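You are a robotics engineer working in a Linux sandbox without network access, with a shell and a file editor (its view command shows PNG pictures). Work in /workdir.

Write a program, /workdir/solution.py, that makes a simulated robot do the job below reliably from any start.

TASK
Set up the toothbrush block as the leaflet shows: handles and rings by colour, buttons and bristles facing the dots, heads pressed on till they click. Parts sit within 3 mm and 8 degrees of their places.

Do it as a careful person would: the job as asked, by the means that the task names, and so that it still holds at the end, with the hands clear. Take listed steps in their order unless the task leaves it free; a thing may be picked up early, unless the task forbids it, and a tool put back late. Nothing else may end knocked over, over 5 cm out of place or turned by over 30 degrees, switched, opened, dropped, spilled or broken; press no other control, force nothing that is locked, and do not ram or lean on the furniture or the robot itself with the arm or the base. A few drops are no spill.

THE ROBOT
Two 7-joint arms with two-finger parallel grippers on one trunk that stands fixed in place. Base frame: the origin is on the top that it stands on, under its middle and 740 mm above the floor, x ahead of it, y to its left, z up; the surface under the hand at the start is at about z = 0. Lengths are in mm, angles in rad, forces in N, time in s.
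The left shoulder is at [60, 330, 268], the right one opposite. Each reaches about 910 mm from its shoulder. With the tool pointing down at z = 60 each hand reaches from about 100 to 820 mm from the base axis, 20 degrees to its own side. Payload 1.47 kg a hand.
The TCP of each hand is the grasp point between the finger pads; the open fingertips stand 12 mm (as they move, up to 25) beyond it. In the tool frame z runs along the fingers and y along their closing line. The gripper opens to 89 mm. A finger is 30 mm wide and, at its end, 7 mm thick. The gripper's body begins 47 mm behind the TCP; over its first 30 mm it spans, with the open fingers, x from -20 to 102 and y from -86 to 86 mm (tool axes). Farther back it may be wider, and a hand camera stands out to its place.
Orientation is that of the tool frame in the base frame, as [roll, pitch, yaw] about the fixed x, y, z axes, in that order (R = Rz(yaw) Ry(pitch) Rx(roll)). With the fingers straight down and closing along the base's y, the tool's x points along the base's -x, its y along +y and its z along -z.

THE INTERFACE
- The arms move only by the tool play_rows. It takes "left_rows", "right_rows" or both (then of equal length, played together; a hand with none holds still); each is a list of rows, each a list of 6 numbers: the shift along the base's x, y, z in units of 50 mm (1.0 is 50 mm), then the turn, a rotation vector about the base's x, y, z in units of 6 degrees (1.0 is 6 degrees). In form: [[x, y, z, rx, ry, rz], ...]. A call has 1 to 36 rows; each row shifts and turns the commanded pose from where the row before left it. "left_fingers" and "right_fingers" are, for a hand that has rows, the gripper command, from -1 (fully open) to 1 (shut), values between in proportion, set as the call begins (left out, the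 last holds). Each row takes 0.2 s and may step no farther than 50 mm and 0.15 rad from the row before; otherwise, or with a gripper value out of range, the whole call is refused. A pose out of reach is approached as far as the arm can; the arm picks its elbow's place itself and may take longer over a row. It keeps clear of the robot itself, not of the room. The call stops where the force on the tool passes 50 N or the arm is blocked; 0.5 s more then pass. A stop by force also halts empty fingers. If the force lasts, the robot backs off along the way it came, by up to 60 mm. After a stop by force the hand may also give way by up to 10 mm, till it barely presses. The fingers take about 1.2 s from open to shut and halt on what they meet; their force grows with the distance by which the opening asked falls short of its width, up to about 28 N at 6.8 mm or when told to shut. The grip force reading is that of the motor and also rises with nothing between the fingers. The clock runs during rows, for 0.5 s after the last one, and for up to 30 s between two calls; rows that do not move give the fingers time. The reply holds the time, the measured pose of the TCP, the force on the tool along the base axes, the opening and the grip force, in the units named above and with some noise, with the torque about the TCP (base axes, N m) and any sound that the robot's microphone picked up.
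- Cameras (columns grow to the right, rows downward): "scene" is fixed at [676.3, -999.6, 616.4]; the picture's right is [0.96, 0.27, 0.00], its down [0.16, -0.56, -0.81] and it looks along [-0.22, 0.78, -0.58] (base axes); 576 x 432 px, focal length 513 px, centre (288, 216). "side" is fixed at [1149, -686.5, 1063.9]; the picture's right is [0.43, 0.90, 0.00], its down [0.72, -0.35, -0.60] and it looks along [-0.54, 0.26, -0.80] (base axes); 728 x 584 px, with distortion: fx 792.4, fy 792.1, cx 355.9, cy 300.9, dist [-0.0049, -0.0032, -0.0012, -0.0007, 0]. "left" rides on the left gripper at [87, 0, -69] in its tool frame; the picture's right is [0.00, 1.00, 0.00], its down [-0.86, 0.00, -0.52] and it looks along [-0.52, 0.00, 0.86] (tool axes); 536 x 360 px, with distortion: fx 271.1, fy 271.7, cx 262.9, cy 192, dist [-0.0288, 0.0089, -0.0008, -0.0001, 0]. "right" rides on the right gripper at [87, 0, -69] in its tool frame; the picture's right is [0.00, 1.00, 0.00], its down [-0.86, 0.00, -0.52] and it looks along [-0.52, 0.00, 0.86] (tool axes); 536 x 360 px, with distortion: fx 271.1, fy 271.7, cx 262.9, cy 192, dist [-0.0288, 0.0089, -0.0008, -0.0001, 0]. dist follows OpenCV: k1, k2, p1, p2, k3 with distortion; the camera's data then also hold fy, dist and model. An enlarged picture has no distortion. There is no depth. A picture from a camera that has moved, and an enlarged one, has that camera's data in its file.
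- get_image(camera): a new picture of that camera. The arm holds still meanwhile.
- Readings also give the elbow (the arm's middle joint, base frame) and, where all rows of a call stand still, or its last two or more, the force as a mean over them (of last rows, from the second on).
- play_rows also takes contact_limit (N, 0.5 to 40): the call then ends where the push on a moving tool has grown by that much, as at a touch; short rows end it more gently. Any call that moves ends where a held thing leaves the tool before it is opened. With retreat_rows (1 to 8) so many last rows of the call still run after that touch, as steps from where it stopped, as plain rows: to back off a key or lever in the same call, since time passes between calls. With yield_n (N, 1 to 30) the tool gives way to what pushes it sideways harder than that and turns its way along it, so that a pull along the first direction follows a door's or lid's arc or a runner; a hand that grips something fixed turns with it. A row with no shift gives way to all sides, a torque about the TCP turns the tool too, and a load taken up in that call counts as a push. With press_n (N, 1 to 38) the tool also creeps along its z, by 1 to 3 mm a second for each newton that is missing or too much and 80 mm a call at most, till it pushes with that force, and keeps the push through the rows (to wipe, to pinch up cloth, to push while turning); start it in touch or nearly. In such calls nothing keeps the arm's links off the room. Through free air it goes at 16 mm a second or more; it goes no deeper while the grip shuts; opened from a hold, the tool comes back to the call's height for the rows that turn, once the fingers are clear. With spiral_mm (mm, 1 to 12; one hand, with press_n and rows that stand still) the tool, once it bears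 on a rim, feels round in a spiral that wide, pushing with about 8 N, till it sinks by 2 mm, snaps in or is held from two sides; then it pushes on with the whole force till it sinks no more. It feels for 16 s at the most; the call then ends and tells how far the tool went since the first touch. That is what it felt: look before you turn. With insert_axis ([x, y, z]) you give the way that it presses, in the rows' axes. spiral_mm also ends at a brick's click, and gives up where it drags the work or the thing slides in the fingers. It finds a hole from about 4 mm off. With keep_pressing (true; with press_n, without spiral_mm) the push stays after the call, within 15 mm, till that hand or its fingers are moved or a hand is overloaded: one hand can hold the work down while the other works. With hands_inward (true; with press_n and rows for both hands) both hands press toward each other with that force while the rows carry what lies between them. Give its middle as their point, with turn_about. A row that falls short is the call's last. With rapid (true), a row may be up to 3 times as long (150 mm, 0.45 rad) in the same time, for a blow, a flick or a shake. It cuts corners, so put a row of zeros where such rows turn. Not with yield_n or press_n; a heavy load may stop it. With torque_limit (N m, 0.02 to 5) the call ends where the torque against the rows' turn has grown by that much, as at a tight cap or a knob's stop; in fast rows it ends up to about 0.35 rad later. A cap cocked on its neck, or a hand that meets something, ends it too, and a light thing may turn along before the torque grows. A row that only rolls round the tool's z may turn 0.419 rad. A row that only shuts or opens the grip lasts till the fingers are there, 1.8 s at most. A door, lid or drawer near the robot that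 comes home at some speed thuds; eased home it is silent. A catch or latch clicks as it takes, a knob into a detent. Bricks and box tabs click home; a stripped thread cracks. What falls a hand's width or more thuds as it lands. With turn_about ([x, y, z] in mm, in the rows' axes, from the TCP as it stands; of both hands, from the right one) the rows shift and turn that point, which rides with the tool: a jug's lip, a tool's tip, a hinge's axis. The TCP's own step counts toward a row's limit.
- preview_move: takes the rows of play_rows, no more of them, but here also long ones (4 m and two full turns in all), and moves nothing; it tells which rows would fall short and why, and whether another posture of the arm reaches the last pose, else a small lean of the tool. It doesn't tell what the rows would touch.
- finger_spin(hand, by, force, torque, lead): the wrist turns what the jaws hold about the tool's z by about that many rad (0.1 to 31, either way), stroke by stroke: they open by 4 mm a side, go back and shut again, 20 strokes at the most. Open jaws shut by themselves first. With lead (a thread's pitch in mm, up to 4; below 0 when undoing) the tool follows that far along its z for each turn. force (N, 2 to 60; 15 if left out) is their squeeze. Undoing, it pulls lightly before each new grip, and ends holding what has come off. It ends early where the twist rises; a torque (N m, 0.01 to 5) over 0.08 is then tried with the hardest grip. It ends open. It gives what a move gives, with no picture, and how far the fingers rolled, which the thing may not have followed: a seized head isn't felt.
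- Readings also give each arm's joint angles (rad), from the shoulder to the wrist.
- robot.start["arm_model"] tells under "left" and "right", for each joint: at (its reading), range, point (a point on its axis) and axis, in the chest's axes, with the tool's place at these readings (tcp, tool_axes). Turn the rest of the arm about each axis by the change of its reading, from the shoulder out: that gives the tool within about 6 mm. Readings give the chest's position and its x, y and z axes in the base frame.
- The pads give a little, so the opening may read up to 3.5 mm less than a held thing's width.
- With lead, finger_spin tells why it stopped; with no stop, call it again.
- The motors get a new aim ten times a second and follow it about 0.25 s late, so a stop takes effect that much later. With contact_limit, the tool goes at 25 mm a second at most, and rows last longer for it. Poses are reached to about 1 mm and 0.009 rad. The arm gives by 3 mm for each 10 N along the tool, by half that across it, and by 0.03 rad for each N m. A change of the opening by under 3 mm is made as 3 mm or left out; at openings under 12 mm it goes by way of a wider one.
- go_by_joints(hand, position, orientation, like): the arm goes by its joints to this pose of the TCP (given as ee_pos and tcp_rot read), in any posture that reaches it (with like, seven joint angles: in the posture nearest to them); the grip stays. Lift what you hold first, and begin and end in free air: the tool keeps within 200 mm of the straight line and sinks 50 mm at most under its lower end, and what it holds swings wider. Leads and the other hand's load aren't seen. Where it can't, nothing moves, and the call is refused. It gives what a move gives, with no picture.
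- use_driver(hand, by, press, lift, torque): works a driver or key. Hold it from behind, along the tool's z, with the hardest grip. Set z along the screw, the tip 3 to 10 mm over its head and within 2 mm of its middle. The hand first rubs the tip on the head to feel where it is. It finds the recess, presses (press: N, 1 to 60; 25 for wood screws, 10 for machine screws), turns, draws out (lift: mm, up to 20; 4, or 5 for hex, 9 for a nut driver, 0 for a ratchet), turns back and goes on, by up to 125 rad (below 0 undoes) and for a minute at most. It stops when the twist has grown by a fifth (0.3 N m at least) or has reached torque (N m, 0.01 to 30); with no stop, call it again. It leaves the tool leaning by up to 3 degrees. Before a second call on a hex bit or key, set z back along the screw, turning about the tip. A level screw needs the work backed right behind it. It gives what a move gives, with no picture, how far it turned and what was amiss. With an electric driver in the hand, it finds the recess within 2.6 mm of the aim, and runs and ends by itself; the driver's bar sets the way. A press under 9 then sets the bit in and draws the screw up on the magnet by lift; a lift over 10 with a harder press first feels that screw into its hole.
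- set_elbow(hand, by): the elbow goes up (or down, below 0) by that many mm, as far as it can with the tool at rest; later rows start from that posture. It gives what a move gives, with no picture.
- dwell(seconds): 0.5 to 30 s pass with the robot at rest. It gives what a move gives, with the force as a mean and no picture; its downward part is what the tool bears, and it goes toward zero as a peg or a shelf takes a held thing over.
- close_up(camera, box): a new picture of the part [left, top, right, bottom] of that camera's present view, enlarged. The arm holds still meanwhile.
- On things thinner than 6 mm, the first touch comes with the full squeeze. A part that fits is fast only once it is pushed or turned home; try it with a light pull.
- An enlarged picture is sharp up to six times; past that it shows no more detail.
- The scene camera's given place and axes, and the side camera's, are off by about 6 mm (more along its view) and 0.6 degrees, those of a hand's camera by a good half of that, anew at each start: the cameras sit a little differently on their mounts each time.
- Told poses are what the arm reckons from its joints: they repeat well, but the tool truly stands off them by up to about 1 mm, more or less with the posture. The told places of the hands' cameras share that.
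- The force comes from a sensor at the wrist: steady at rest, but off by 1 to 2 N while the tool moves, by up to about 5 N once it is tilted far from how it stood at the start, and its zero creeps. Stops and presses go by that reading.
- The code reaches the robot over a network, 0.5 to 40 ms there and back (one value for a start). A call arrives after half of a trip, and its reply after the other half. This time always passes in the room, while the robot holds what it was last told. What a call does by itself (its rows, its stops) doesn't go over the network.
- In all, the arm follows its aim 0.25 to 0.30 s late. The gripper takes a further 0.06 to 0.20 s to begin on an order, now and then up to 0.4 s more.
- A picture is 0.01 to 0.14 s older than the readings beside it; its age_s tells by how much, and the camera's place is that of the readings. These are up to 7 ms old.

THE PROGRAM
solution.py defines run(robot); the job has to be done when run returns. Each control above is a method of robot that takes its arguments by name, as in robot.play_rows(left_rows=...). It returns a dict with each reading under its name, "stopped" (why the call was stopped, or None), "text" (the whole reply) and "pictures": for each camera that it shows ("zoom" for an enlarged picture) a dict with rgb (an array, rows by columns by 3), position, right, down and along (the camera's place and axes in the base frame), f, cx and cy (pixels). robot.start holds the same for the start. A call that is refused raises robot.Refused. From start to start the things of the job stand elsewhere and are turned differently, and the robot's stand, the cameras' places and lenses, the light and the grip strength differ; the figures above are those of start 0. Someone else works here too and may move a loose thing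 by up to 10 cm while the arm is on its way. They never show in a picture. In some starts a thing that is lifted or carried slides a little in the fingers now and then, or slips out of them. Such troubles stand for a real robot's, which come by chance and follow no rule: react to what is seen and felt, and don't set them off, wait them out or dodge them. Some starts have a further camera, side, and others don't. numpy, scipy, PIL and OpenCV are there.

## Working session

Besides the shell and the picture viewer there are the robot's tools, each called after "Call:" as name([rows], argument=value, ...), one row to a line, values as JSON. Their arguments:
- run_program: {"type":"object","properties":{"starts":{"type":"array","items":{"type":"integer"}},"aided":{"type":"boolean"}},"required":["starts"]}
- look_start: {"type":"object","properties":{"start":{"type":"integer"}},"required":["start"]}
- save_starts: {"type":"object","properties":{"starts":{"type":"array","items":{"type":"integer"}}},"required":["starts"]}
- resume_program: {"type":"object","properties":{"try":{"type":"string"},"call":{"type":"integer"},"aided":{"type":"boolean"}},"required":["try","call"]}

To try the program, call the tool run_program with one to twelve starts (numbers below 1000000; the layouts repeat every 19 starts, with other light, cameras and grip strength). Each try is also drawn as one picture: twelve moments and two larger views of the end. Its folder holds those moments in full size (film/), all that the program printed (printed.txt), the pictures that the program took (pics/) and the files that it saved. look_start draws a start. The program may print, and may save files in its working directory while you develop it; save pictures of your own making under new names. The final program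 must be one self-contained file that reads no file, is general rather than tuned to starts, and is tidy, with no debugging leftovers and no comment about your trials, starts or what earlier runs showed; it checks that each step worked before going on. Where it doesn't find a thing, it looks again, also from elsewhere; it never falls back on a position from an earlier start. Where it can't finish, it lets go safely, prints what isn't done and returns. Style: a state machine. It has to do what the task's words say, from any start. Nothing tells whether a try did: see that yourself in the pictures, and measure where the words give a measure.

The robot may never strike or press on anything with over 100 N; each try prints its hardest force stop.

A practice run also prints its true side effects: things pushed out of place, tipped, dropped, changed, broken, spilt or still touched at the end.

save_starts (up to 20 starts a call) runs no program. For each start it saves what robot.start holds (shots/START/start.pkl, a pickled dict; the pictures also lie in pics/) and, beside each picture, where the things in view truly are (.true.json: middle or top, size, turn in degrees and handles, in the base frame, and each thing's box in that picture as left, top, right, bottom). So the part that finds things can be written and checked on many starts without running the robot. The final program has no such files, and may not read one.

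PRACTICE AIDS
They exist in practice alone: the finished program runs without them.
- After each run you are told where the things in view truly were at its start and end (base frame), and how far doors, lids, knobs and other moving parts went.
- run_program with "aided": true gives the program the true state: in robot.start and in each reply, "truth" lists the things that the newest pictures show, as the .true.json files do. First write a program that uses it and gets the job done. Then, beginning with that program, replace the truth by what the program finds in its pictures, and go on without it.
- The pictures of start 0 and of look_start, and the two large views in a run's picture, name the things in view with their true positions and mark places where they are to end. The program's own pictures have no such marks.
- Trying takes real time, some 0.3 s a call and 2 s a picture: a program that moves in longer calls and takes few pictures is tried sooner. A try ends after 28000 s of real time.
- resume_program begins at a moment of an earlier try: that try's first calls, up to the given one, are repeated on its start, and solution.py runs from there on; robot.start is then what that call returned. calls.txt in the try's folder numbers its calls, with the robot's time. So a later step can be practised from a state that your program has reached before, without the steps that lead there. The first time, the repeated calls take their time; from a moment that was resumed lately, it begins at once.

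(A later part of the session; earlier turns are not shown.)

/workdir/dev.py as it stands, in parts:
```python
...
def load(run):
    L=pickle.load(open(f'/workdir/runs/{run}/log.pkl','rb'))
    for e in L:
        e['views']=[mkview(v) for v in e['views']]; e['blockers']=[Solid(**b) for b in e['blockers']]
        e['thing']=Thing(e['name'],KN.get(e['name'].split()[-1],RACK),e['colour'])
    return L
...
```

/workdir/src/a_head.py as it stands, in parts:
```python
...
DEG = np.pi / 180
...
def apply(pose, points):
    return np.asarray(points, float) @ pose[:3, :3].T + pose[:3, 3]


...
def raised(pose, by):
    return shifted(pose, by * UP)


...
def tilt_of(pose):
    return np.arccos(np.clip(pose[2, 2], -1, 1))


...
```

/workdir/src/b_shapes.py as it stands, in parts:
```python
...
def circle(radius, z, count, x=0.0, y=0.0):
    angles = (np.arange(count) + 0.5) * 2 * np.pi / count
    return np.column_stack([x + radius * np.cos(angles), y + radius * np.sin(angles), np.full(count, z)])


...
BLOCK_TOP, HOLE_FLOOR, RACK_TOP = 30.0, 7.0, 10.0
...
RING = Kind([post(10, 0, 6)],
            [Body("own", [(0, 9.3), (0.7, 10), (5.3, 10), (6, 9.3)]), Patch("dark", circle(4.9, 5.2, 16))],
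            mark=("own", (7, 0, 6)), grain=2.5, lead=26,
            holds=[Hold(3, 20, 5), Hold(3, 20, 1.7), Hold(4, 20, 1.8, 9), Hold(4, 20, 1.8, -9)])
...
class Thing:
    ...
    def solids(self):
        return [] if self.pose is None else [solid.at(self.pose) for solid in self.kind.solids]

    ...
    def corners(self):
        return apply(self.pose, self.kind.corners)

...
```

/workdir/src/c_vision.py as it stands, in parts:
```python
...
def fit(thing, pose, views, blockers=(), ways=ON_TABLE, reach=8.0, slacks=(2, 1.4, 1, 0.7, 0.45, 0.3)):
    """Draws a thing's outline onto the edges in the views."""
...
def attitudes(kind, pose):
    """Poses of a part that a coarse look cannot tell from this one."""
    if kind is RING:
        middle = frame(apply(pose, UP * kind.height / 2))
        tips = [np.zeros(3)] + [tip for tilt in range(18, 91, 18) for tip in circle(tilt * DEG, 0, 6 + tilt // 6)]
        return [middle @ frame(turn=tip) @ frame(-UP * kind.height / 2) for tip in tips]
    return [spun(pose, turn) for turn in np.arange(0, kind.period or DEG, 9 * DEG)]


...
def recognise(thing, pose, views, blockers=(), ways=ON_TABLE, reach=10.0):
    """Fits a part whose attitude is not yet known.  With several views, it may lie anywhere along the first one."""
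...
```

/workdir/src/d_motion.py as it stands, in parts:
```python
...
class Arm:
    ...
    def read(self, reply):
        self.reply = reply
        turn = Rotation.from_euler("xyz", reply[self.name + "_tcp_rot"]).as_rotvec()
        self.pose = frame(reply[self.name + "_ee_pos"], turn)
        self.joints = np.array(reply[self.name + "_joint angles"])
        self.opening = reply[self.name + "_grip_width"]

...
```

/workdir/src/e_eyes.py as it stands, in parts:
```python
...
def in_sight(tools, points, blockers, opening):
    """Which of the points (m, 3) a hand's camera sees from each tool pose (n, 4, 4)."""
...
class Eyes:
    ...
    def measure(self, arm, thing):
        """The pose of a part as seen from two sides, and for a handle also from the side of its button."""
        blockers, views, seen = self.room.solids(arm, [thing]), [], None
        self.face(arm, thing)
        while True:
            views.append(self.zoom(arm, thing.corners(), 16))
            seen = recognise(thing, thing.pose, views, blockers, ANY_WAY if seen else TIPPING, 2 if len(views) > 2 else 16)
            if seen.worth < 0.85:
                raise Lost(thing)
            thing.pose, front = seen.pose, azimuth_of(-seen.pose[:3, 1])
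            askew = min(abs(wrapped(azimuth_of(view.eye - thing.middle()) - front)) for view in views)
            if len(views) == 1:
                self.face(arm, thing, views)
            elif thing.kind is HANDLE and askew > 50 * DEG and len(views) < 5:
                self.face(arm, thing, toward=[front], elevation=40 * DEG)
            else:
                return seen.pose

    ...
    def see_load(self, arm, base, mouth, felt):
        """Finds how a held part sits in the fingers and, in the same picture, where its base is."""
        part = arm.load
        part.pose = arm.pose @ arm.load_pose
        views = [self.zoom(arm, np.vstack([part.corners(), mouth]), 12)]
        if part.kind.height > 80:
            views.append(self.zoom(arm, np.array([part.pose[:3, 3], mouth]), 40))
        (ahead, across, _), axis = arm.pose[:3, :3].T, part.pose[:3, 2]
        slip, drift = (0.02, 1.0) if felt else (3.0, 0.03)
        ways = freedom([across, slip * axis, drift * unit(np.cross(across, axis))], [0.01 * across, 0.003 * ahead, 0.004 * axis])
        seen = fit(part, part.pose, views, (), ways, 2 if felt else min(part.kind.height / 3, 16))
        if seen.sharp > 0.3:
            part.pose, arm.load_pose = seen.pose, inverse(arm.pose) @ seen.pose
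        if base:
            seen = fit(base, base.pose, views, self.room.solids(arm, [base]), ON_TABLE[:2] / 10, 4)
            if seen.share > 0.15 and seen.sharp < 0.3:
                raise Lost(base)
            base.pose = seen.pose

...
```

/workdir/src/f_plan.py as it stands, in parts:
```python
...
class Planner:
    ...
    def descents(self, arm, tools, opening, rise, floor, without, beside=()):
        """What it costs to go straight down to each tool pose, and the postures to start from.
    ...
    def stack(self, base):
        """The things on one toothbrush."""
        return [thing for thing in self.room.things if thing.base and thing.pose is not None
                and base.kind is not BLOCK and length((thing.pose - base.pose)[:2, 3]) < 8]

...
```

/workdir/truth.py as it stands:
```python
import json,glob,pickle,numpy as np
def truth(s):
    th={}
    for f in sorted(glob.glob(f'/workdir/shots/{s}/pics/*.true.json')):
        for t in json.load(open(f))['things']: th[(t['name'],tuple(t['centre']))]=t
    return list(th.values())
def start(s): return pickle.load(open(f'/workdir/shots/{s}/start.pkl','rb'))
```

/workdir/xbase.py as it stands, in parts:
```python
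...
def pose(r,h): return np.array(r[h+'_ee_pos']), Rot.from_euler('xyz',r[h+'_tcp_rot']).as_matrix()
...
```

```bash
cd /workdir && cat src/f_plan.py src/g_job.py
```

```text
# --------------------------------------------------------------------------- planning grips

@dataclass
class Plan:
    cost: float
    arm: Arm
    hold: Hold
    grip: np.ndarray        # the tool's pose in the part's frame
    over_part: np.ndarray   # the postures from which the hand goes straight down
    over_goal: np.ndarray
    base: Thing             # None where the part is only set down on the table, to be taken anew
    seat: np.ndarray        # the part's goal in the frame of that base

    @property
    def goal(self):
        return self.base.pose @ self.seat if self.base else self.seat

    @property
    def opening(self):
        return self.hold.width + FINGER_PLAY


FINGER_PLAY = 13.0
AZIMUTHS = np.arange(0, 360, 10) * DEG
LEANS = np.array([0, 12, -12, 24, -24, 35, -35, 45, -45, 55, -55]) * DEG


class Planner:
    """Chooses grips that leave room for the hand both where a part is and where it goes."""

    def __init__(self, room):
        self.room = room

    def descents(self, arm, tools, opening, rise, floor, without, beside=()):
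        """What it costs to go straight down to each tool pose, and the postures to start from.

        The fingers have to stay over the floor.  They may enclose the solids named as beside them.
        """
        solids, fingers = self.room.solids(arm, without), finger_balls(opening)
        taller = [solid for solid in solids if solid.pose[2, 3] + np.abs(solid.pose[2, :3]) @ solid.half > floor + 1]
        tips, body = carried(tools, fingers), carried(tools, BODY_BALLS)
        spare = np.where((tips[..., 2] - tips[..., 3]).min(1) > floor + 0.9, 50.0, 0.0)
        spare = np.minimum.reduce([spare, (body[..., 2] - body[..., 3]).min(1), 10 * gaps(body, beside)])
        for height in np.cumsum([0, 6, 7, 8, 10, 12, 14, 16, 18, 20, 22, 24, 26]):
            still = spare > 2
            poses = raised(tools[still], min(height, rise))
            spare[still] = np.minimum.reduce([spare[still], gaps(carried(poses, fingers), taller),
                                              gaps(carried(poses, BODY_BALLS), taller) - 2])
        costs, postures, still = np.full(len(tools), np.inf), np.zeros((len(tools), 7)), spare > 2
        if still.any():
            low, usable = arm.postures(tools[still])
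            high, also = arm.postures(raised(tools[still], rise), low)
            usable &= also & (np.abs(high - low).max(1) < 0.9)
            for joints in (low, high):
                usable &= self.room.clearance(arm, joints, BODY_BALLS, taller) > 3
            strain = 2 * np.maximum(np.abs(low[:, 6]) - 2.2, 0) + 2 * np.maximum(0.95 - high[:, 3], 0) + 0.05 * np.abs(low[:, 6])
            costs[still] = np.where(usable, 10 / np.minimum(spare[still], 25) + strain, np.inf)
            postures[still] = high
        return costs, postures

    def stack(self, base):
        """The things on one toothbrush."""
        return [thing for thing in self.room.things if thing.base and thing.pose is not None
                and base.kind is not BLOCK and length((thing.pose - base.pose)[:2, 3]) < 8]

    def picks(self, arm, part):
        """Ways to take a part, the plainest first: a cost, the hold, the grips' lean and azimuths, the descents."""
        tilt, floor = tilt_of(part.pose), part.lowest(part.pose)
        if tilt < 8 * DEG:
            fans = [(AZIMUTHS, 0.0)]
        else:
            fans = [(azimuth_of(part.pose[2:3, :3]), -tilt), (azimuth_of(-part.pose[2:3, :3]), tilt)]
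        choices = itertools.product(enumerate(part.kind.holds), LEANS, fans)
        choices = [(0.4 * rank + 1.5 * (abs(lean) + abs(lean + own)) + lean ** 2 + (lean + own) ** 2, hold, lean + own, azimuths)
                   for (rank, hold), lean, (azimuths, own) in choices]
        for cost, hold, lean, azimuths in sorted(choices, key=lambda choice: choice[0]):
            if hold.side is not None:
                azimuths = azimuths[np.abs(wrapped(azimuths - hold.side, np.pi)) < (5 + 15 * (len(fans) > 1)) * DEG]
            if len(azimuths):
                costs, postures = self.descents(arm, part.pose @ hold.grips(azimuths, lean), hold.width + FINGER_PLAY,
                                                max(CRUISE - floor, 45), floor, self.stack(part), part.solids())
                if np.isfinite(costs).any():
                    yield cost, hold, lean, azimuths, costs, postures

    def to_seat(self, arm, part):
        """The best plan that takes a part straight to its place, or None."""
        seat, best = raised(part.seat, CLICK_TRAVEL * (part.kind is HEAD)), None
        goal = part.base.pose @ seat
        for cost, hold, lean, azimuths, pick_costs, over_part in self.picks(arm, part):
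            if best and best.cost < cost + 0.8:
                break
            if abs(lean) > 56 * DEG:
                continue
            others = azimuths[0] + AZIMUTHS
            costs, over_goal = self.descents(arm, goal @ hold.grips(others, lean), hold.width + FINGER_PLAY,
                                             max(CRUISE - goal[2, 3], part.kind.lead + 30), goal[2, 3],
                                             [part, *self.stack(part.base)])
            turns = others - azimuths[:, None]
            alike = np.abs(wrapped(turns, part.kind.period or 10 * DEG)) < DEG
            total = np.where(alike, cost + pick_costs[:, None] + costs, np.inf)
            i, j = np.unravel_index(total.argmin(), total.shape)
            if total[i, j] < (best.cost if best else np.inf):
                best = Plan(total[i, j], arm, hold, hold.grips(azimuths, lean)[i], over_part[i], over_goal[j],
                            part.base, spun(seat, turns[i, j]))
        return best

    def to_table(self, arm, part, spots):
        """A plan that sets a part down at one of the spots, upright or nearer to that than it is, or None."""
        tilts = np.array([0, 20, 40] if part.kind is RING else [0, 90]) * DEG
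        for cost, hold, lean, azimuths, pick_costs, over_part in self.picks(arm, part):
            i = pick_costs.argmin()
            grip = hold.grips(azimuths, lean)[i]
            for tilt, spot in itertools.product(tilts[tilts <= max(tilt_of(part.pose) - 10 * DEG, 0)], spots):
                if abs(abs(lean) - tilt) > 56 * DEG:
                    continue
                goals = np.array([tool_down(azimuth, lean - np.sign(lean) * tilt) for azimuth in AZIMUTHS]) @ inverse(grip)
                middles = goals[:, :3, 3] + goals[:, :3, 2] * part.kind.height / 2
                goals = shifted(goals, (spot - middles) * (1, 1, 0) - UP * part.lowest(goals[0]))
                costs, over_goal = self.descents(arm, goals @ grip, hold.width + FINGER_PLAY, CRUISE, 0, [part])
                if np.isfinite(costs[j := costs.argmin()]):
                    return Plan(cost + pick_costs[i] + costs[j], arm, hold, grip, over_part[i], over_goal[j], None, goals[j])
        return None

    def free_spots(self, part, arm, block, leaflet):
        """Clear places on the table to both sides of the block, in easy reach of an arm."""
        along = [(x, y, 0) for x in range(-330, 331, 30) for y in range(-120, 121, 30)]
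        spots = apply(upright(*block.pose[:2, 3], 8, yaw_of(leaflet.pose)), along)
        room = np.min([solid.distance(spots) for solid in self.room.solids(arm, [part])], 0)
        reach = length((spots - arm.chain.shoulder)[:, :2])
        worth = np.minimum(room, 95) - 0.1 * length(spots - part.middle()) - np.maximum(np.abs(reach - 420) - 150, 0)
        chosen = []
        for spot in spots[room > 40][np.argsort(-worth[room > 40])]:
            if all(length(spot - other) > 80 for other in chosen):
                chosen.append(spot)
        return chosen[:4]

    def to_press(self, arm, head):
        """The tool's pose with its palm on a head that is home, and the posture over it."""
        top = apply(head.base.pose @ head.seat, UP * (HEAD.height - PALM))
        tools = np.array([shifted(tool_down(azimuth), top) for azimuth in AZIMUTHS])
        costs, postures = self.descents(arm, tools, PRESS_OPENING, 115, BLOCK_TOP, self.stack(head.base))
        if not np.isfinite(costs).any():
            raise Setback("there is no room to press the head on")
        return tools[costs.argmin()], postures[costs.argmin()]


# --------------------------------------------------------------------------- the job

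SHOULDER, COLLAR_TOP, CLICK_TRAVEL, COVER_FOOT = 132.0, 137.5, 13.5, 35.0
PRESS_OPENING = 32.0


class State(enum.Enum):
    ORIENT = "orient"
    SURVEY = "survey"
    LOCATE = "locate"
    PLAN = "make_plan"
    PICK = "pick"
    PLACE = "place"
    CHECK = "check"
    PRESS = "press"
    REVIEW = "review"
    RECOVER = "recover"
    FINISH = "finish"
    END = None


class Job:
    """The state machine.  Each state is a method that returns the next state, or raises a Setback."""

    def __init__(self, robot):
        self.robot = robot
        self.leaflet, self.block, self.rack = Thing("leaflet", LEAFLET), Thing("block", BLOCK), Thing("rack", RACK)
        holes = {name: frame((x, 0, HOLE_FLOOR)) for name, (x, _) in HOLES.items()}
        handles = [Thing(f"{colour} handle", HANDLE, colour, self.block, holes[colour]) for colour in ("teal", "pink")]
        rings = [Thing(f"{on.colour} ring", RING, on.colour, on, frame(UP * SHOULDER)) for on in handles]
        self.heads = [Thing(f"{on.colour} brush's head", HEAD, on.colour, on, frame(UP * COLLAR_TOP)) for on in handles]
        covers = [Thing(f"{on.colour} brush's cover", COVER, on.colour, on, frame(UP * COVER_FOOT)) for on in self.heads]
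        others = [Thing(name, kind, "", self.block, holes[name]) for name, kind in (("tube", TUBE), ("beaker", BEAKER))]
        self.parts = handles + rings + self.heads + covers + others
        self.arms = [Arm(robot, name) for name in HANDS]
        self.room = Room(self.arms, [self.leaflet, self.block, self.rack, *self.parts])
        self.eyes, self.planner = Eyes(robot, self.room), Planner(self.room)
        self.part = self.plan = self.arm = None
        self.setbacks = 0

    def run(self):
        state = State.ORIENT
        while state is not State.END:
            try:
                state = getattr(self, state.value)()
            except (Setback, self.robot.Refused) as trouble:
                print(f"{state.name}: {trouble}")
                if isinstance(trouble, Lost):
                    self.forget(trouble.thing)
                self.setbacks += 1
                state = State.END if state is State.FINISH else State.RECOVER if self.setbacks < 8 else State.FINISH
        undone = [part.name for part in self.parts if not part.done]
        print("Not done: " + ", ".join(undone) if undone else "The block is set up.")

    def forget(self, thing):
        """Marks a thing, and all that was set on it, as still to be found."""
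        for part in self.parts:
            if part.base is thing and part.done:
                self.forget(part)
        if thing.pose is not None:
            thing.last_seen, thing.pose, thing.done = thing.pose, None, False

    def handiest(self, *things):
        """The arms, the one with the easiest reach to all of the things first."""
        def strain(arm):
            reach = length(np.array([thing.middle() - arm.chain.shoulder for thing in things])[:, :2])
            return np.maximum(reach, 1100 - 3 * reach).max() - 80 * arm.calibrated
        return sorted(self.arms, key=strain)

    def take_up(self, arm):
        self.arm = arm
        if not arm.calibrated:
            self.eyes.calibrate(arm, self.block)

    def orient(self):
        """Finds the leaflet and the block, and raises the hands over all that stands on the table."""
        for arm in self.arms:
            arm.glide(raised(arm.pose, max(350 - arm.pose[2, 3], 2)))
        views = self.eyes.fixed() + [self.eyes.wide(arm) for arm in self.arms]
        for thing in (self.leaflet, self.block):
            if thing.pose is None:
                self.eyes.spot_large(thing, views)
            if thing.pose is None:
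                raise Setback(f"the {thing.name} is not in sight")
        self.room.fence(self.leaflet)
        self.room.choose_rests()
        return State.SURVEY

    def survey(self):
        """Looks for every part whose place is not known."""
        self.take_up(self.handiest(self.block)[0])
        missing = sorted((part for part in self.parts if part.pose is None), key=lambda part: -part.kind.radius)
        if missing:
            near = self.block.pose if missing[0].last_seen is None else missing[0].last_seen
            for count, arm in enumerate(self.eyes.lookouts(near[:3, 3] * (1, 1, 0))):
                view = self.eyes.wide(arm)
                for part in missing:
                    stances = standing(part.kind, RACK_TOP * (part.kind is HEAD))
                    self.eyes.spot_part(arm, view, part, stances + fallen(part.kind) * (count > 3 or part.last_seen is not None))
                missing = [part for part in missing if part.pose is None]
                if not missing:
                    break
            else:
                raise Setback("not found: " + ", ".join(part.name for part in missing))
            if self.rack.pose is None:
                self.eyes.spot_rack(self.handiest(*self.heads)[0], self.rack, self.heads)
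            self.room.choose_rests()
        return State.LOCATE

    def locate(self):
        """Measures the part that the leaflet names next."""
        self.part = next((part for part in self.parts if not part.done), None)
        if self.part is None:
            return State.REVIEW
        self.part.attempts += 1
        if self.part.attempts > 8:
            return State.FINISH
        self.take_up(self.handiest(self.part, self.part.base)[0])
        self.part.pose = settled(self.part, self.eyes.measure(self.arm, self.part))
        return State.PLAN

    def make_plan(self):
        """Plans to take the part to its place or, failing that, to where it can be taken better."""
        arms = [self.arm, self.room.other(self.arm)]
        spots = self.planner.free_spots(self.part, self.handiest(self.block)[0], self.block, self.leaflet)
        plans = itertools.chain((self.planner.to_seat(arm, self.part) for arm in arms),
                                (self.planner.to_table(arm, self.part, spots) for arm in arms))
        self.plan = next(filter(None, plans), None)
        if self.plan is None:
            raise Setback(f"there is no way to take the {self.part.name}")
        self.take_up(self.plan.arm)
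        return State.PICK

    def pick(self):
        arm, part, plan = self.arm, self.part, self.plan
        self.room.travel(arm, plan.over_part)
        height = arm.pose[2, 3]
        arm.fingers(plan.opening)
        self.eyes.touch_up(arm, part)
        tips = carried((part.pose @ plan.grip)[None], finger_balls(plan.opening))[0]
        arm.glide(raised(part.pose @ plan.grip, part.corners()[:, 2].max() + 14 - tips[:, 2].min()), contact_limit=10)
        self.eyes.touch_up(arm, part)
        tool = part.pose @ plan.grip
        arm.glide(raised(tool, arm.pose[2, 3] - tool[2, 3]))
        arm.glide(raised(tool, 4), step=3, contact_limit=5)
        arm.home_in(np.zeros(3), tool[:3, 3] + 3 * UP, 0.6)
        arm.move(tool, step=0.6, contact_limit=4)
        load_pose = inverse(arm.pose) @ part.pose
        arm.fingers(0)
        if abs(arm.opening - plan.hold.width) > 5:
            raise Setback(f"the fingers closed to {arm.opening} mm on the {part.name}")
        arm.load, arm.load_pose, part.last_seen = part, load_pose, part.pose
        arm.glide(raised(arm.pose, 30), step=5)
        arm.glide(raised(arm.pose, height - arm.pose[2, 3]))
        return State.PLACE

    def place(self):
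        arm, part, plan = self.arm, self.part, self.plan
        self.room.travel(arm, plan.over_goal)
        if plan.base:
            self.insert()
        else:
            self.set_down(plan.goal)
        self.let_go()
        return State.CHECK if plan.base else State.LOCATE

    def insert(self):
        """Lines the held part up over its seat by sight and lowers it till it bears."""
        arm, lead, plan = self.arm, self.part.kind.lead, self.plan
        self.line_up(lead + 25)
        self.line_up(lead + 4)
        for aside in [np.zeros(3), np.zeros(3), *circle(1.2, 0, 5)]:
            foot = apply(arm.pose, arm.load_pose[:3, 3])
            over = foot[2] - plan.goal[2, 3]
            arm.home_in(arm.load_pose[:3, 3], plan.goal[:3, 3] + aside + over * UP, 0.35)
            arm.shift(-UP * (over + 4), step=1.0, contact_limit=8 if self.part.kind is HEAD else 4)
            short = apply(arm.pose, arm.load_pose[:3, 3])[2] - plan.goal[2, 3]
            if short < 2.5:
                return
            arm.shift(2.5 * UP)
            self.eyes.see_load(arm, plan.base, plan.goal[:3, 3] + lead * UP, True)
        raise Setback(f"the {self.part.name} does not go into its seat")

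    def line_up(self, height):
        arm, plan = self.arm, self.plan
        arm.glide(raised(plan.goal, height) @ inverse(arm.load_pose), contact_limit=8)
        self.eyes.see_load(arm, plan.base, plan.goal[:3, 3] + self.part.kind.lead * UP, False)

    def set_down(self, goal):
        arm = self.arm
        arm.glide(raised(goal, 30) @ inverse(arm.load_pose), contact_limit=8)
        self.eyes.see_load(arm, None, goal[:3, 3], False)
        arm.move(raised(goal, 8) @ inverse(arm.load_pose), step=3, contact_limit=4)
        arm.shift(-14 * UP, step=0.8, contact_limit=3)

    def let_go(self):
        """Opens the fingers and lifts the hand clear of what stands below it."""
        arm = self.arm
        if arm.load:
            arm.load.pose, arm.load = arm.pose @ arm.load_pose, None
        arm.fingers(max(arm.opening, self.plan.opening if self.plan else 0))
        tops = [CRUISE] + [part.corners()[:, 2].max() + 25 for part in self.parts if part.pose is not None]
        tips = carried(arm.pose[None], finger_balls(arm.opening))[0]
        if (rise := max(tops) + 6 - tips[:, 2].min()) > 0:
            arm.shift(UP * min(rise, 25), step=4)
            arm.shift(UP * max(rise - 25, 1))
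        arm.fingers(FULL_OPENING)

    def check(self):
        """Measures a part where it was put."""
        part = self.part
        pose, goal = self.eyes.measure(self.arm, part), part.base.pose @ part.seat
        part.pose = settled(part, pose)
        miss = apply(pose, UP * part.kind.height / 2) - apply(goal, UP * part.kind.height / 2)
        turn = wrapped(yaw_of(pose) - yaw_of(self.block.pose), part.kind.period) if part.kind.period else 0
        if length(miss[:2]) > 2.6 or abs(turn) > 4.5 * DEG or tilt_of(pose) > 7 * DEG:
            return State.PLAN
        if part.kind is HEAD and miss[2] > 1.5:
            return State.PRESS
        part.done = abs(miss[2]) < 2.5
        self.setbacks = 0
        return State.LOCATE

    def press(self):
        """Pushes a head down with the palm, harder each time, till it clicks."""
        arm, head = self.arm, self.part
        home, over = self.planner.to_press(arm, head)
        self.room.travel(arm, over)
        arm.fingers(PRESS_OPENING)
        self.eyes.touch_up(arm, head)
        home[:2, 3] = head.pose[:2, 3]
        arm.glide(raised(home, arm.pose[2, 3] - home[2, 3]))
        arm.glide(raised(home, CLICK_TRAVEL + 8), contact_limit=6)
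        for force in (12, 20, 27, 33, 38, 38):
            arm.home_in(np.zeros(3), np.append(home[:2, 3], arm.pose[2, 3]), 0.5)
            arm.shift(-UP * (arm.pose[2, 3] - home[2, 3] + 2), step=1.2, contact_limit=3)
            arm.play(np.zeros((8, 6)), press_n=force)
            clicked = "heard" in arm.reply
            arm.shift(3 * UP)
            if clicked:
                break
        head.pose = raised(head.pose, (head.base.pose @ head.seat - head.pose)[2, 3])
        self.let_go()
        return State.CHECK

    def review(self):
        return State.FINISH

    def recover(self):
        """Puts back what the hand still holds, gets it clear and takes stock."""
        if self.arm is not None:
            arm = self.arm
            if arm.load:
                arm.fingers(0)
                if arm.opening < 2.5:
                    arm.load.pose = arm.pose @ arm.load_pose
                    self.forget(arm.load)
                    arm.load = None
                else:
                    arm.shift(UP * max(CRUISE + 60 - arm.load.lowest(arm.pose @ arm.load_pose), 1))
                    self.room.travel(arm, self.plan.over_part)
                    self.set_down(arm.load.last_seen)
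            self.let_go()
        return State.ORIENT if self.block.pose is None or self.leaflet.pose is None else State.SURVEY

    def finish(self):
        self.recover()
        return State.END


def run(robot):
    Job(robot).run()
```

```bash
cd /workdir && cat x_dev.py dev.py; ls runs; cat runs/012_start0/printed.txt | head -120
```

```text
import pickle, traceback, sys
TRUTH={}; LOG=[]; CALLS=[0]; T0=time.time()
def nearest_truth(thing,pose):
    key=thing.name.split()[-1]
    c=[t for L in TRUTH.values() for t in L if t['name'].endswith(key) and (key not in('handle','ring') or t['name'].startswith(thing.colour))]
    return min(c,key=lambda t:length(np.array(t['centre'])-apply(pose,UP*thing.kind.height/2))) if c else None
def terr(thing,pose):
    t=nearest_truth(thing,pose); m=apply(pose,(0,-1.*(thing.kind is HEAD),thing.kind.height/2))
    if t is None: return '@%s y%.1f t%.1f'%(' '.join('%.1f'%x for x in m),yaw_of(pose)/DEG,tilt_of(pose)/DEG)
    return 'err %s y%.1f t%.1f/%s'%(' '.join('%.1f'%x for x in m-t['centre']), wrapped(yaw_of(pose)-t['yaw']*DEG,thing.kind.period or 1e-9)/DEG, tilt_of(pose)/DEG,t['tilt'])
class Spy:
    def __init__(s,r): s.r=r; s.start=r.start; s.Refused=r.Refused; s.note(r.start)
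    def note(s,rep):
        for n in {t['name'] for t in rep.get('truth',())}: TRUTH[n]=[t for t in rep['truth'] if t['name']==n]
    def __getattr__(s,n):
        def f(**k):
            rep=getattr(s.r,n)(**k); s.note(rep); CALLS[0]+=1
            if 'clock' in rep:
                h=k.get('hand') or ('left' if 'left_rows' in k else 'right')
                x={a[:70]:str(b)[:90] for a,b in rep.items() if not a.startswith(('left_','right_','chest','stopped')) and 'allow' not in a and a not in('text','truth','pictures','clock')}
                if x or rep['stopped'] or 'press_n' in k or k.get(h+'_fingers')==1:
                    print('    #%d'%CALLS[0],sys._getframe(3).f_code.co_name,{a:b for a,b in k.items() if a in('contact_limit','press_n')} or '',rep[h+'_ee_pos'],'F',rep[h+'_wrist_force'],'w',rep[h+'_grip_width'],(rep['stopped'] or '').replace('the force on the tool changed by as much as was asked','TOUCH').split('; the commanded')[0],x or '')
            return rep
        return f
def slim(v):
    return {k:x for k,x in v.__dict__.items() if k not in('tones','paints','fingers')}|{'fingers':[f.__dict__ for f in v.fingers]}
def spy_fit(fn):
    def g(thing,pose,views,blockers=(),ways=ON_TABLE,reach=8.,**k):
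        f=fn(thing,pose,views,blockers,ways,reach,**k); by=sys._getframe(1).f_code.co_name
        if by not in('recognise','spot_large','calibrate'):
            LOG.append(dict(name=thing.name,colour=thing.colour,by=by,pose=pose,views=[slim(v) for v in views],blockers=[b.__dict__ for b in blockers],ways=ways,reach=reach,out=f.pose,truth=nearest_truth(thing,f.pose)))
            print('  [%d] #%d'%(len(LOG)-1,CALLS[0]),by,thing.name.replace("brush's ",''),len(views),'p%.2f s%.2f sh%.2f'%(f.painted,f.sharp,f.share),'d',*(f.pose-pose)[:3,3].round(1),terr(thing,f.pose))
        return f
    return g
fit=spy_fit(fit); recognise=spy_fit(recognise)
def spy_state(n):
    fn=getattr(Job,n)
    def g(self):
        print(n.upper(),self.part.name if self.part else '','#%d'%CALLS[0],'%ds'%(time.time()-T0)); r=fn(self)
        if n=='make_plan' and self.plan:
            p=self.plan; print('  plan',p.arm.name,'%.1f'%p.cost,tuple(p.hold.__dict__.values()),'lean %.0f'%(180-tilt_of(p.grip)/DEG),p.over_part.round(1),p.over_goal.round(1),'' if p.base else 'RELAY %s'%p.goal[:3,3].round())
        if n=='check' and self.part.pose is not None:
            P=inverse(self.part.base.pose@self.part.seat)@self.part.pose; print('  seat',P[:3,3].round(1),'y%.1f'%(yaw_of(P)/DEG),r)
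        return r
    setattr(Job,n,g)
for st in State:
    if st.value: spy_state(st.value)
def run(robot):
    try: Job(Spy(robot)).run()
    except Exception: print(traceback.format_exc())
    pickle.dump(LOG,open('log.pkl','wb')); print(' '*3000)
import glob,time,sys,os
for _f in sorted(glob.glob('/workdir/src/[a-y]_*.py')): exec(compile(open(_f).read(),_f,'exec'))
from truth import *
from rect import hcat,vcat,rect
KN={'block':BLOCK,'handle':HANDLE,'ring':RING,'head':HEAD,'cover':COVER,'tube':TUBE,'beaker':BEAKER,'leaflet':LEAFLET}
def tthing(t):
    k=KN[t['name'].split()[-1]]; c=t['name'].split()[0]
    P=upright(*t['centre'][:2],t['centre'][2]-t['size'][2]/2,t['yaw']*DEG)
    if k is HEAD: P=P@frame((0,1,0))
    return Thing(t['name'],k,c,pose=P)
def draw(view,items,txt='',sc=1):
    im=cv2.resize(view.rgb,None,fx=sc,fy=sc,interpolation=cv2.INTER_AREA if sc<1 else cv2.INTER_CUBIC)
    for th,P,*bl in items:
        o=Outline(th,P,view,bl[0] if bl else ())
        for p,b in zip(o.pixels,o.bounding): cv2.circle(im,tuple((((p+.5)*sc-.5)*8).round().astype(int).tolist()),5,(255,0,0) if b else (0,0,255),-1,cv2.LINE_AA,3)
    cv2.putText(im,txt,(2,12),0,.42,(255,255,255),3); cv2.putText(im,txt,(2,12),0,.42,(0,0,0),1)
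    return im
def perr(P,Q): return (P[:3,3]-Q[:3,3]).round(1).tolist(), round(float(wrapped(yaw_of(P)-yaw_of(Q))/DEG),1)
def mkview(d):
    v=View.__new__(View); v.__dict__.update(d); v.fingers=[Solid(**f) for f in d['fingers']]; return v
def load(run):
    L=pickle.load(open(f'/workdir/runs/{run}/log.pkl','rb'))
    for e in L:
        e['views']=[mkview(v) for v in e['views']]; e['blockers']=[Solid(**b) for b in e['blockers']]
        e['thing']=Thing(e['name'],KN.get(e['name'].split()[-1],RACK),e['colour'])
    return L
def show(L,idx,out='pics/m.png',cols=3,key='out',sc=1):
    ims=[draw(v,[(L[i]['thing'],L[i][key],L[i]['blockers'])],f"{i} {L[i]['name']}",sc) for i in idx for v in L[i]['views']]
    vcat([hcat(ims[i:i+cols]) for i in range(0,len(ims),cols)],out)
def finals(L): return [i for i,e in enumerate(L) if len(e['views'])>1 and (i+1==len(L) or len(L[i+1]['views'])==1)]
def crop(e,v,P,c,r,px=380,txt=''):
    p=v.project(apply(P,c)); R=r*v.scale(apply(P,c)); sc=px/2/R
    M=np.array([[sc,0,px/2-p[0]*sc],[0,sc,px/2-p[1]*sc]]); im=cv2.warpAffine(v.rgb,M,(px,px),flags=cv2.INTER_CUBIC)
    o=Outline(e['thing'],P,v,())
    for q,b in zip(o.pixels,o.bounding): cv2.circle(im,tuple((((q-p)*sc+px/2)*8).round().astype(int).tolist()),6,(255,0,0) if b else (0,0,255),-1,cv2.LINE_AA,3)
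    cv2.putText(im,txt,(2,12),0,.42,(0,0,0),1); return im
002_start5
003_start7
004_start0
005_start1
005_start11
005_start5
005_start7
006_start0
007_start0
008_start0
010_start0
010_start7
011_start1
011_start10
011_start12
011_start2
011_start23
011_start7
012_start0
ORIENT  #0 0s
SURVEY  #6 34s
  [0] #20 spot_part tube 1 p0.88 s0.58 sh1.00 d 0.9 -0.0 -0.0 err -1.1 1.0 -0.0 y-0.0 t0.0/0
  [1] #21 spot_part teal handle 1 p0.90 s0.70 sh0.37 d -12.1 -1.2 0.0 err -15.1 -1.2 0.0 y36.9 t0.0/0
  [2] #22 spot_part pink handle 1 p0.79 s0.94 sh1.00 d 0.7 -1.6 0.0 err -1.3 0.4 0.0 y55.4 t0.0/0
  [3] #23 spot_part teal cover 1 p0.97 s0.86 sh1.00 d 0.7 -1.3 0.0 err -0.3 0.7 0.0 y0.0 t0.0/0
  [4] #24 spot_part pink cover 1 p0.74 s0.85 sh1.00 d 0.5 1.7 0.0 err -0.5 0.7 0.0 y0.0 t0.0/0
  [5] #25 spot_part teal head 1 p0.52 s0.24 sh0.96 d 1.9 0.8 0.0 err -241.1 194.5 0.3 y147.2 t0.0/0
  [6] #26 spot_part teal head 1 p0.55 s0.22 sh0.92 d 2.7 1.6 0.0 err -285.3 189.4 0.3 y-7.9 t0.0/0
  [7] #27 spot_part teal head 1 p0.45 s0.54 sh0.67 d 1.1 -0.3 -0.0 err 144.4 214.0 0.3 y29.3 t0.0/0
  [8] #28 spot_part pink head 1 p0.52 s0.24 sh0.96 d 2.0 0.8 0.0 err -241.0 194.5 0.3 y147.0 t0.0/0
  [9] #29 spot_part pink head 1 p0.57 s0.19 sh0.89 d 1.6 1.5 0.0 err -286.4 189.3 0.3 y-7.0 t0.0/0
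  [10] #30 spot_part pink head 1 p0.43 s0.53 sh0.65 d -1.3 2.2 -0.0 err 142.0 216.5 0.3 y29.1 t0.0/0
  [11] #31 spot_part teal ring 1 p1.00 s1.00 sh1.00 d 0.3 0.5 0.0 err 0.2 1.1 0.0 y-0.0 t1.8/0
  [12] #32 spot_part pink ring 1 p0.96 s0.89 sh1.00 d -0.3 -0.8 0.0 err -0.3 0.8 0.0 y-0.0 t1.4/0
  [13] #36 spot_part beaker 1 p0.90 s0.76 sh1.00 d -0.3 -0.2 -0.1 err -0.3 -0.2 -0.6 y0.0 t0.0/0
  [14] #37 spot_part teal handle 1 p0.76 s0.89 sh1.00 d -1.3 0.3 0.0 err -0.3 0.3 0.0 y0.7 t0.0/0
  [15] #38 spot_part teal head 1 p0.51 s0.20 sh0.64 d 6.9 -3.9 -0.0 err -162.8 210.4 0.3 y29.9 t0.0/0
  [16] #39 spot_part teal head 1 p0.54 s0.82 sh0.11 d 4.9 -1.3 0.0 err -214.1 46.4 0.3 y147.6 t0.0/0
  [17] #40 spot_part teal head 1 p0.69 s0.35 sh0.34 d -5.5 -0.7 0.0 err -323.5 220.6 0.3 y-33.0 t0.0/0
  [18] #41 spot_part pink head 1 p0.51 s0.22 sh0.64 d 6.9 -3.9 -0.0 err -162.8 210.4 0.3 y30.0 t0.0/0
  [19] #42 spot_part pink head 1 p0.55 s0.81 sh0.11 d 5.0 -1.2 0.0 err -214.1 46.5 0.3 y147.5 t0.0/0
  [20] #43 spot_part pink head 1 p0.69 s0.36 sh0.34 d -5.5 -0.7 0.0 err -323.5 220.6 0.3 y-33.0 t0.0/0
  [21] #47 spot_part teal head 1 p0.22 s0.22 sh0.43 d 3.4 -8.6 -0.0 err -29.6 42.4 0.3 y-14.9 t0.0/0
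  [22] #48 spot_part teal head 1 p0.42 s0.22 sh1.00 d -5.0 -3.7 -0.0 err 154.3 -41.7 0.3 y27.9 t0.0/0
  [23] #49 spot_part teal head 1 p0.47 s0.19 sh1.00 d -0.7 -2.5 -0.0 err 58.6 -101.4 0.3 y27.5 t0.0/0
  [24] #50 spot_part pink head 1 p0.24 s0.20 sh0.39 d 2.1 -10.1 -0.0 err -29.0 41.2 0.3 y-176.9 t0.0/0
  [25] #51 spot_part pink head 1 p0.42 s0.23 sh1.00 d -4.6 -3.4 -0.0 err 154.7 -41.3 0.3 y27.1 t0.0/0
  [26] #52 spot_part pink head 1 p0.47 s0.20 sh1.00 d -0.7 -2.5 -0.0 err 58.6 -101.4 0.3 y27.1 t0.0/0
  [27] #57 spot_part teal head 1 p0.87 s0.46 sh0.10 d -1.1 5.3 0.0 err -473.1 700.3 0.3 y-105.0 t0.0/0
  [28] #58 spot_part teal head 1 p0.37 s0.23 sh0.93 d -5.5 -2.2 0.0 err -118.8 476.1 0.3 y119.8 t0.0/0
  [29] #59 spot_part teal head 1 p0.35 s0.23 sh1.00 d -0.2 -4.4 -0.0 err -374.8 727.7 0.3 y101.4 t0.0/0
  [30] #60 spot_part pink head 1 p0.85 s0.34 sh0.10 d 0.1 5.7 -0.0 err -471.6 700.7 0.3 y-123.0 t0.0/0
  [31] #61 spot_part pink head 1 p0.47 s0.29 sh0.68 d -1.3 1.8 0.0 err -114.7 480.1 0.3 y118.4 t0.0/0
  [32] #62 spot_part pink head 1 p0.36 s0.24 sh1.00 d -0.2 -4.4 -0.0 err -374.7 727.7 0.3 y101.0 t0.0/0
  [33] #66 spot_part teal head 1 p0.90 s0.71 sh1.00 d 3.2 -2.5 -0.0 err 0.2 0.2 0.3 y0.2 t0.0/0
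  [34] #67 spot_part pink head 1 p0.94 s0.77 sh1.00 d -0.8 -0.4 -0.0 err 0.1 0.6 0.3 y-0.0 t0.0/0
  [35] #69 <genexpr> rack 1 p0.71 s0.67 sh0.88 d -0.1 0.6 -0.0 @506.1 -419.9 5.0 y-44.9 t0.0
  [36] #69 <genexpr> rack 1 p0.28 s0.37 sh0.69 d -0.4 0.6 0.0 @540.9 -454.8 5.0 y134.9 t0.0
LOCATE  #69 137s
  [37] #71 measure teal handle 1 p0.83 s0.93 sh1.00 d 0.5 -0.2 0.0 err 0.0 0.4 0.0 y0.6 t0.2/0
  [38] #73 measure teal handle 2 p0.77 s0.89 sh1.00 d -0.1 0.1 0.5 err 0.0 0.1 0.5 y0.5 t0.1/0
MAKE_PLAN teal handle #73 144s
  plan right 0.8 (100, 26.5, 10, 0, None) lean 0 [ 0.4 -0.9  0.   2.5  0.   1.5 -0.1] [ 0.4 -0.5  0.   2.3 -0.   1.3  0.4] 
PICK teal handle #73 144s
  [39] #76 touch_up teal handle 1 p0.71 s0.98 sh1.00 d -0.2 0.4 0.0 err -0.2 0.5 0.0 y0.5 t0.0/0
  [40] #78 touch_up teal handle 1 p0.69 s0.92 sh1.00 d -0.1 -0.4 0.0 err -0.3 0.1 0.0 y0.5 t0.0/0
    #87 pick  [274.8, -232.6, 115.0] F [0.3, 0.1, 0.3] w 26.4  
PLACE teal handle #89 161s
  [41] #93 see_load teal handle 2 p0.86 s0.88 sh0.80 d 0.2 -0.3 0.4 err 0.2 -0.4 -0.3 y0.1 t0.3/0
  [42] #93 see_load block 2 p0.99 s0.95 sh0.29 d -0.3 -0.0 0.0 err 0.0 -0.1 0.0 y0.0 t0.0/0
  [43] #96 see_load teal handle 2 p0.84 s0.88 sh0.80 d 0.1 0.0 -0.4 err -0.2 -0.2 0.4 y0.1 t0.4/0
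  [44] #96 see_load block 2 p0.88 s0.89 sh0.24 d -0.1 -0.2 0.0 err -0.1 -0.3 0.0 y0.0 t0.0/0
    #102 insert {'contact_limit': 4} [356.3, -189.0, 122.1] F [0.2, 0.3, 0.5] w 26.4 stopped in row 31 (right hand): TOUCH 
CHECK teal handle #106 187s
  [45] #108 measure teal handle 1 p0.89 s0.94 sh0.84 d 0.5 0.1 0.0 err 0.5 0.4 0.1 y-62.9 t0.7/0
  [46] #110 measure teal handle 2 p0.81 s0.88 sh0.85 d -1.0 -0.0 0.4 err 0.4 0.4 0.6 y-8.8 t0.0/0
  [47] #112 measure teal handle 3 p0.82 s0.91 sh0.87 d 0.0 -0.1 -0.1 err 0.4 0.4 0.5 y0.6 t0.0/0
  seat [-0.5 -0.2  0. ] y0.6 State.LOCATE
LOCATE teal handle #112 198s
  [48] #114 measure pink handle 1 p0.80 s0.93 sh1.00 d 1.4 -0.3 0.0 err 0.0 0.1 0.0 y-44.7 t0.1/0
  [49] #116 measure pink handle 2 p0.73 s0.89 sh1.00 d 0.0 -0.0 0.3 err 0.3 0.1 0.3 y-9.9 t0.1/0
  [50] #118 measure pink handle 3 p0.77 s0.86 sh1.00 d -0.1 -0.1 -0.1 err 0.2 0.1 0.2 y-2.0 t0.1/0
MAKE_PLAN pink handle #118 207s
  plan right 1.9 (100, 26.5, 10, 0, None) lean 12 [ 1.  -0.9  0.   2.5 -0.1  1.7 -0.5] [ 0.4 -0.5  0.   2.3 -0.2  1.2 -1.9] 
PICK pink handle #118 208s
  [51] #121 touch_up pink handle 1 p0.59 s0.80 sh1.00 d -0.0 0.4 0.0 err 0.2 0.4 -0.0 y-2.0 t0.0/0
  [52] #123 touch_up pink handle 1 p0.63 s0.83 sh1.00 d -0.1 -0.6 0.0 err 0.1 -0.1 -0.0 y-2.0 t0.0/0
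    #128 pick  [178.0, -191.3, 114.4] F [0.2, 0.3, 0.4] w 26.7  
PLACE pink handle #130 224s
  [53] #134 see_load pink handle 2 p0.74 s0.62 sh0.73 d -0.1 0.0 -0.0 err 0.1 0.2 0.6 y-2.0 t0.1/0
  [54] #134 see_load block 2 p0.90 s0.98 sh0.19 d 0.6 -0.1 0.0 err 0.5 -0.4 0.0 y0.0 t0.0/0
  [55] #137 see_load pink handle 2 p0.48 s0.49 sh0.72 d 0.0 0.1 -0.3 err 0.1 -0.4 -0.2 y-2.0 t0.1/0
  [56] #137 see_load block 2 p0.78 s1.00 sh0.13 d 0.4 -0.7 0.0 err 1.0 -1.1 0.0 y0.0 t0.0/0
    #143 insert {'contact_limit': 4} [398.3, -232.2, 121.6] F [0.6, 0.3, 0.4] w 26.7 stopped in row 30 (right hand): TOUCH 
CHECK pink handle #147 250s
  [57] #149 measure pink handle 1 p0.85 s0.79 sh0.79 d 1.2 0.5 -0.0 err 0.8 0.7 0.8 y115.0 t0.6/0
  [58] #151 measure pink handle 2 p0.81 s0.85 sh0.85 d -0.1 0.2 -0.2 err 0.8 0.6 0.6 y26.3 t0.5/0
  [59] #153 measure pink handle 3 p0.82 s0.86 sh0.87 d -0.8 0.0 -0.1 err 0.4 0.6 0.5 y-0.8 t0.2/0
  seat [-1.   0.1  0. ] y1.2 State.LOCATE
LOCATE pink handle #153 260s
  [60] #156 measure teal ring 1 p1.00 s0.98 sh1.00 d 0.5 -0.7 0.0 err 0.6 0.3 0.0 y-0.0 t1.4/0
  [61] #159 measure teal ring 2 p0.96 s0.92 sh1.00 d -0.1 -0.2 0.2 err 0.5 0.2 0.3 y-0.0 t2.5/0
MAKE_PLAN teal ring #159 268s
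  plan right 1.5 (3, 20, 1.7, 0, None) lean 0 [-0.3  0.6  0.   1.3 -0.   1.3  0.5] [ 0.4 -0.5  0.   2.5 -0.   1.1  0. ] 
PICK teal ring #159 268s
  [62] #162 touch_up teal ring 1 p1.00 s0.68 sh1.00 d 0.4 0.3 0.0 err 0.9 0.5 0.0 y-0.0 t0.0/0
  [63] #164 touch_up teal ring 1 p1.00 s0.95 sh1.00 d -1.1 -0.1 0.0 err -0.2 0.4 0.0 y-0.0 t0.0/0
    #170 pick  [673.0, -488.0, 25.6] F [0.5, 0.2, 0.6] w 20.1  
PLACE teal ring #172 282s
  [64] #176 see_load teal ring 1 p1.00 s0.97 sh0.93 d 0.2 -0.4 0.1 err 0.1 0.2 0.3 y-0.0 t0.4/0
  [65] #176 see_load teal handle 1 p0.73 s0.96 sh0.23 d -0.6 -0.3 0.0 err -0.2 0.0 0.0 y0.6 t0.0/0
  [66] #178 see_load teal ring 1 p1.00 s1.00 sh0.93 d 0.1 -0.3 -0.7 err -0.3 -0.4 0.2 y0.0 t0.6/0
  [67] #178 see_load teal handle 1 p0.83 s0.94 sh0.24 d 0.2 -0.0 0.0 err -0.0 -0.0 0.0 y0.6 t0.0/0
    #184 insert {'contact_limit': 4} [356.7, -188.4, 164.5] F [0.4, 0.4, 0.6] w 20.1 stopped in row 34 (right hand): TOUCH 
CHECK teal ring #188 298s
  [68] #190 measure teal ring 1 p1.00 s0.92 sh0.61 d -3.6 -2.7 2.9 err -0.9 -0.7 -0.3 y0.0 t88.7/0
  [69] #192 measure teal ring 2 p0.74 s0.81 sh0.94 d 3.9 3.2 -0.5 err 0.3 -0.4 1.9 y-0.0 t22.5/0
  seat [0.1 1.  2.1] y45.2 State.PLAN
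MAKE_PLAN teal ring #192 303s
  plan right 2.4 (4, 20, 1.8, 9, None) lean 11 [ 0.3 -0.6  0.   2.7  0.2  0.9 -0.9] [ 0.5 -0.3  0.   2.4 -0.   1.3 -0.1] 
PICK teal ring #192 303s
  [70] #195 touch_up teal ring 1 p0.74 s0.82 sh0.91 d -0.0 -0.0 0.0 err 0.2 -0.4 1.9 y-0.0 t22.5/0
  [71] #197 touch_up teal ring 1 p0.76 s0.88 sh0.92 d -0.3 0.2 0.0 err -0.0 -0.3 1.9 y-0.0 t22.5/0
    #203 pick  [350.2, -201.8, 166.1] F [0.2, 0.3, 1.4] w 18.9  
PLACE teal ring #205 314s
  [72] #208 see_load teal ring 1 p0.89 s0.70 sh0.86 d 0.1 -0.2 -0.9 err -0.7 0.0 1.9 y0.0 t0.4/23
  [73] #208 see_load teal handle 1 p0.65 s0.91 sh0.17 d -0.2 0.1 0.0 err -0.2 0.1 0.0 y0.6 t0.0/0
  [74] #210 see_load teal ring 1 p0.87 s0.80 sh0.87 d 0.1 -0.2 0.1 err -0.6 -0.3 1.9 y0.0 t0.4/23
  [75] #210 see_load teal handle 1 p0.67 s0.82 sh0.18 d -0.0 -0.1 0.0 err -0.2 -0.1 0.0 y0.6 t0.0/0
    #212 insert {'contact_limit': 4} [352.3, -190.7, 173.5] F [0.1, 0.1, 0.4] w 18.9 stopped in row 29 (right hand): TOUCH 
  [76] #214 see_load teal ring 1 p0.69 s0.78 sh0.85 d 0.2 0.1 -0.0 err -0.6 -0.7 2.4 y0.0 t0.4/23
  [77] #214 see_load teal handle 1 p0.78 s0.80 sh0.29 d -0.2 -0.2 0.0 err -0.4 -0.3 0.0 y0.6 t0.0/0
    #220 insert {'contact_limit': 4} [351.4, -190.6, 173.6] F [0.4, 0.3, 0.7] w 18.9 stopped in row 7 (right hand): TOUCH 
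  [78] #222 see_load teal ring 1 p0.69 s0.78 sh0.85 d 0.4 -0.0 0.0 err 0.0 -0.4 1.5 y-0.0 t0.5/22
  [79] #222 see_load teal handle 1 p0.79 s0.79 sh0.29 d -0.2 0.2 0.0 err -0.6 -0.1 0.0 y-0.4 t0.0/0
    #223 insert {'contact_limit': 4} [351.9, -190.8, 173.4] F [0.3, 0.1, 0.2] w 18.9 stopped in row 7 (right hand): TOUCH 
  [80] #225 see_load teal ring 1 p0.71 s0.79 sh0.85 d -0.2 0.1 -0.0 err -0.2 0.2 2.5 y0.0 t0.5/23
  [81] #225 see_load teal handle 1 p0.79 s0.68 sh0.30 d -0.4 -0.2 0.0 err -1.0 -0.3 0.0 y-0.4 t0.0/0
    #229 insert {'contact_limit': 4} [350.7, -189.9, 173.6] F [0.4, -0.2, 0.5] w 18.9 stopped in row 6 (right hand): TOUCH 
```

```bash
cd /workdir && python3 - <<'E'
import re
def sub(f,a,b,n=1):
    s=open(f).read(); assert s.count(a)>=1,(f,a); open(f,'w').write(s.replace(a,b) if n==0 else s.replace(a,b,n))
sub('src/c_vision.py','''    if kind is RING:
        middle =''','''    if kind is RING and pose[2, 3] < 2 * BLOCK_TOP:
        middle =''')
sub('src/f_plan.py','''def descents(self, arm, tools, opening, rise, floor, without, beside=()):
        """What it costs to go straight down to each tool pose, and the postures to start from.

        The fingers have to stay over the floor.  They may enclose the solids named as beside them.
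''','''def descents(self, arm, tools, opening, rise, floor, watched, without, beside=()):
        """What it costs to go straight down to each tool pose, and the postures to start from.

        The fingers have to stay over the floor, and the camera should see the watched points.
        The fingers may enclose the solids named as beside them.
''')
sub('src/f_plan.py','''            costs[still] = np.where(usable, 10 / np.minimum(spare[still], 25) + strain, np.inf)''',
'''            unseen = 1 - in_sight(raised(tools[still], 30), watched, taller, opening).mean(1)
            costs[still] = np.where(usable, 10 / np.minimum(spare[still], 25) + strain + 2 * unseen, np.inf)''')
sub('src/f_plan.py','floor, self.stack(part), part.solids())','floor, part.corners(), self.stack(part), part.solids())')
sub('src/f_plan.py','''goal[2, 3],
                                             [part, *self''','''goal[2, 3], mouth,
                                             [part, *self''')
sub('src/f_plan.py','''        goal = part.base.pose @ seat
''','''        goal = part.base.pose @ seat
        mouth = apply(goal, circle(part.kind.solids[0].half[0], part.kind.lead, 8))
''')
sub('src/f_plan.py','CRUISE, 0, [part])','CRUISE, 0, spot[None], [part])')
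sub('src/f_plan.py','115, BLOCK_TOP, self.stack','115, BLOCK_TOP, head.corners(), self.stack')
sub('src/e_eyes.py','askew > 50 * DEG','askew > 35 * DEG')
sub('src/e_eyes.py','seen = fit(part, part.pose, views, (), ways,','seen = fit(part, part.pose, views, self.room.solids(arm, [part, base]), ways,')
E
cat > t12.py <<'E'
from dev import *
L=load('012_start0')
for i,e in enumerate(L):
    if e['by']=='measure' and 'ring' in e['name'] and e['pose'][2,3]>100:
        if len(e['views'])==1: P=e['pose']
        f=recognise(e['thing'],P,e['views'],e['blockers'],e['ways'],e['reach']); P=f.pose
        print(i,len(e['views']),'%.2f %.2f %.2f'%(f.painted,f.sharp,f.share),(apply(f.pose,(0,0,3))-e['truth']['centre']).round(1),round(tilt_of(f.pose)/DEG,1),e['truth']['tilt'])
E
python3 t12.py
```

```text
68 1 0.73 0.77 0.90 [-0.1  0.2 -0.3] 2.0 0
69 2 0.72 0.95 0.90 [0.3 0.6 0.7] 1.7 0
91 1 0.71 0.71 0.74 [-1.1  0.6  2.2] 20.6 0
92 2 0.74 0.84 0.88 [-0.1  0.8  0.2] 3.0 0
129 1 0.73 0.94 0.89 [-0.   0.1  0.3] 2.3 0
130 2 0.73 0.94 0.90 [0.1 0.4 0.8] 1.2 0
133 1 0.71 0.72 0.91 [-0.2 -0.1  2.5] 21.8 0
134 2 0.71 0.69 0.90 [-0.  -0.2  2.4] 19.5 0
148 1 0.72 1.00 0.90 [-0.6  0.4  0.9] 1.7 180
149 2 0.71 0.87 0.91 [-0.7  0.2  0.5] 1.2 180
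158 1 0.72 0.97 0.85 [-0.1 -0.   1.1] 1.7 0
159 2 0.72 0.88 0.90 [-0.4  0.1  0.4] 1.3 0
181 1 0.61 0.58 1.00 [-0.2 -0.6  2.5] 20.1 0
182 2 0.61 0.71 1.00 [-0.2 -0.8  2.1] 19.5 0
185 1 0.54 0.64 1.00 [-0.  -1.1  1.8] 20.0 0
186 2 0.61 0.72 1.00 [ 0.5 -0.5  2.5] 20.4 0
```

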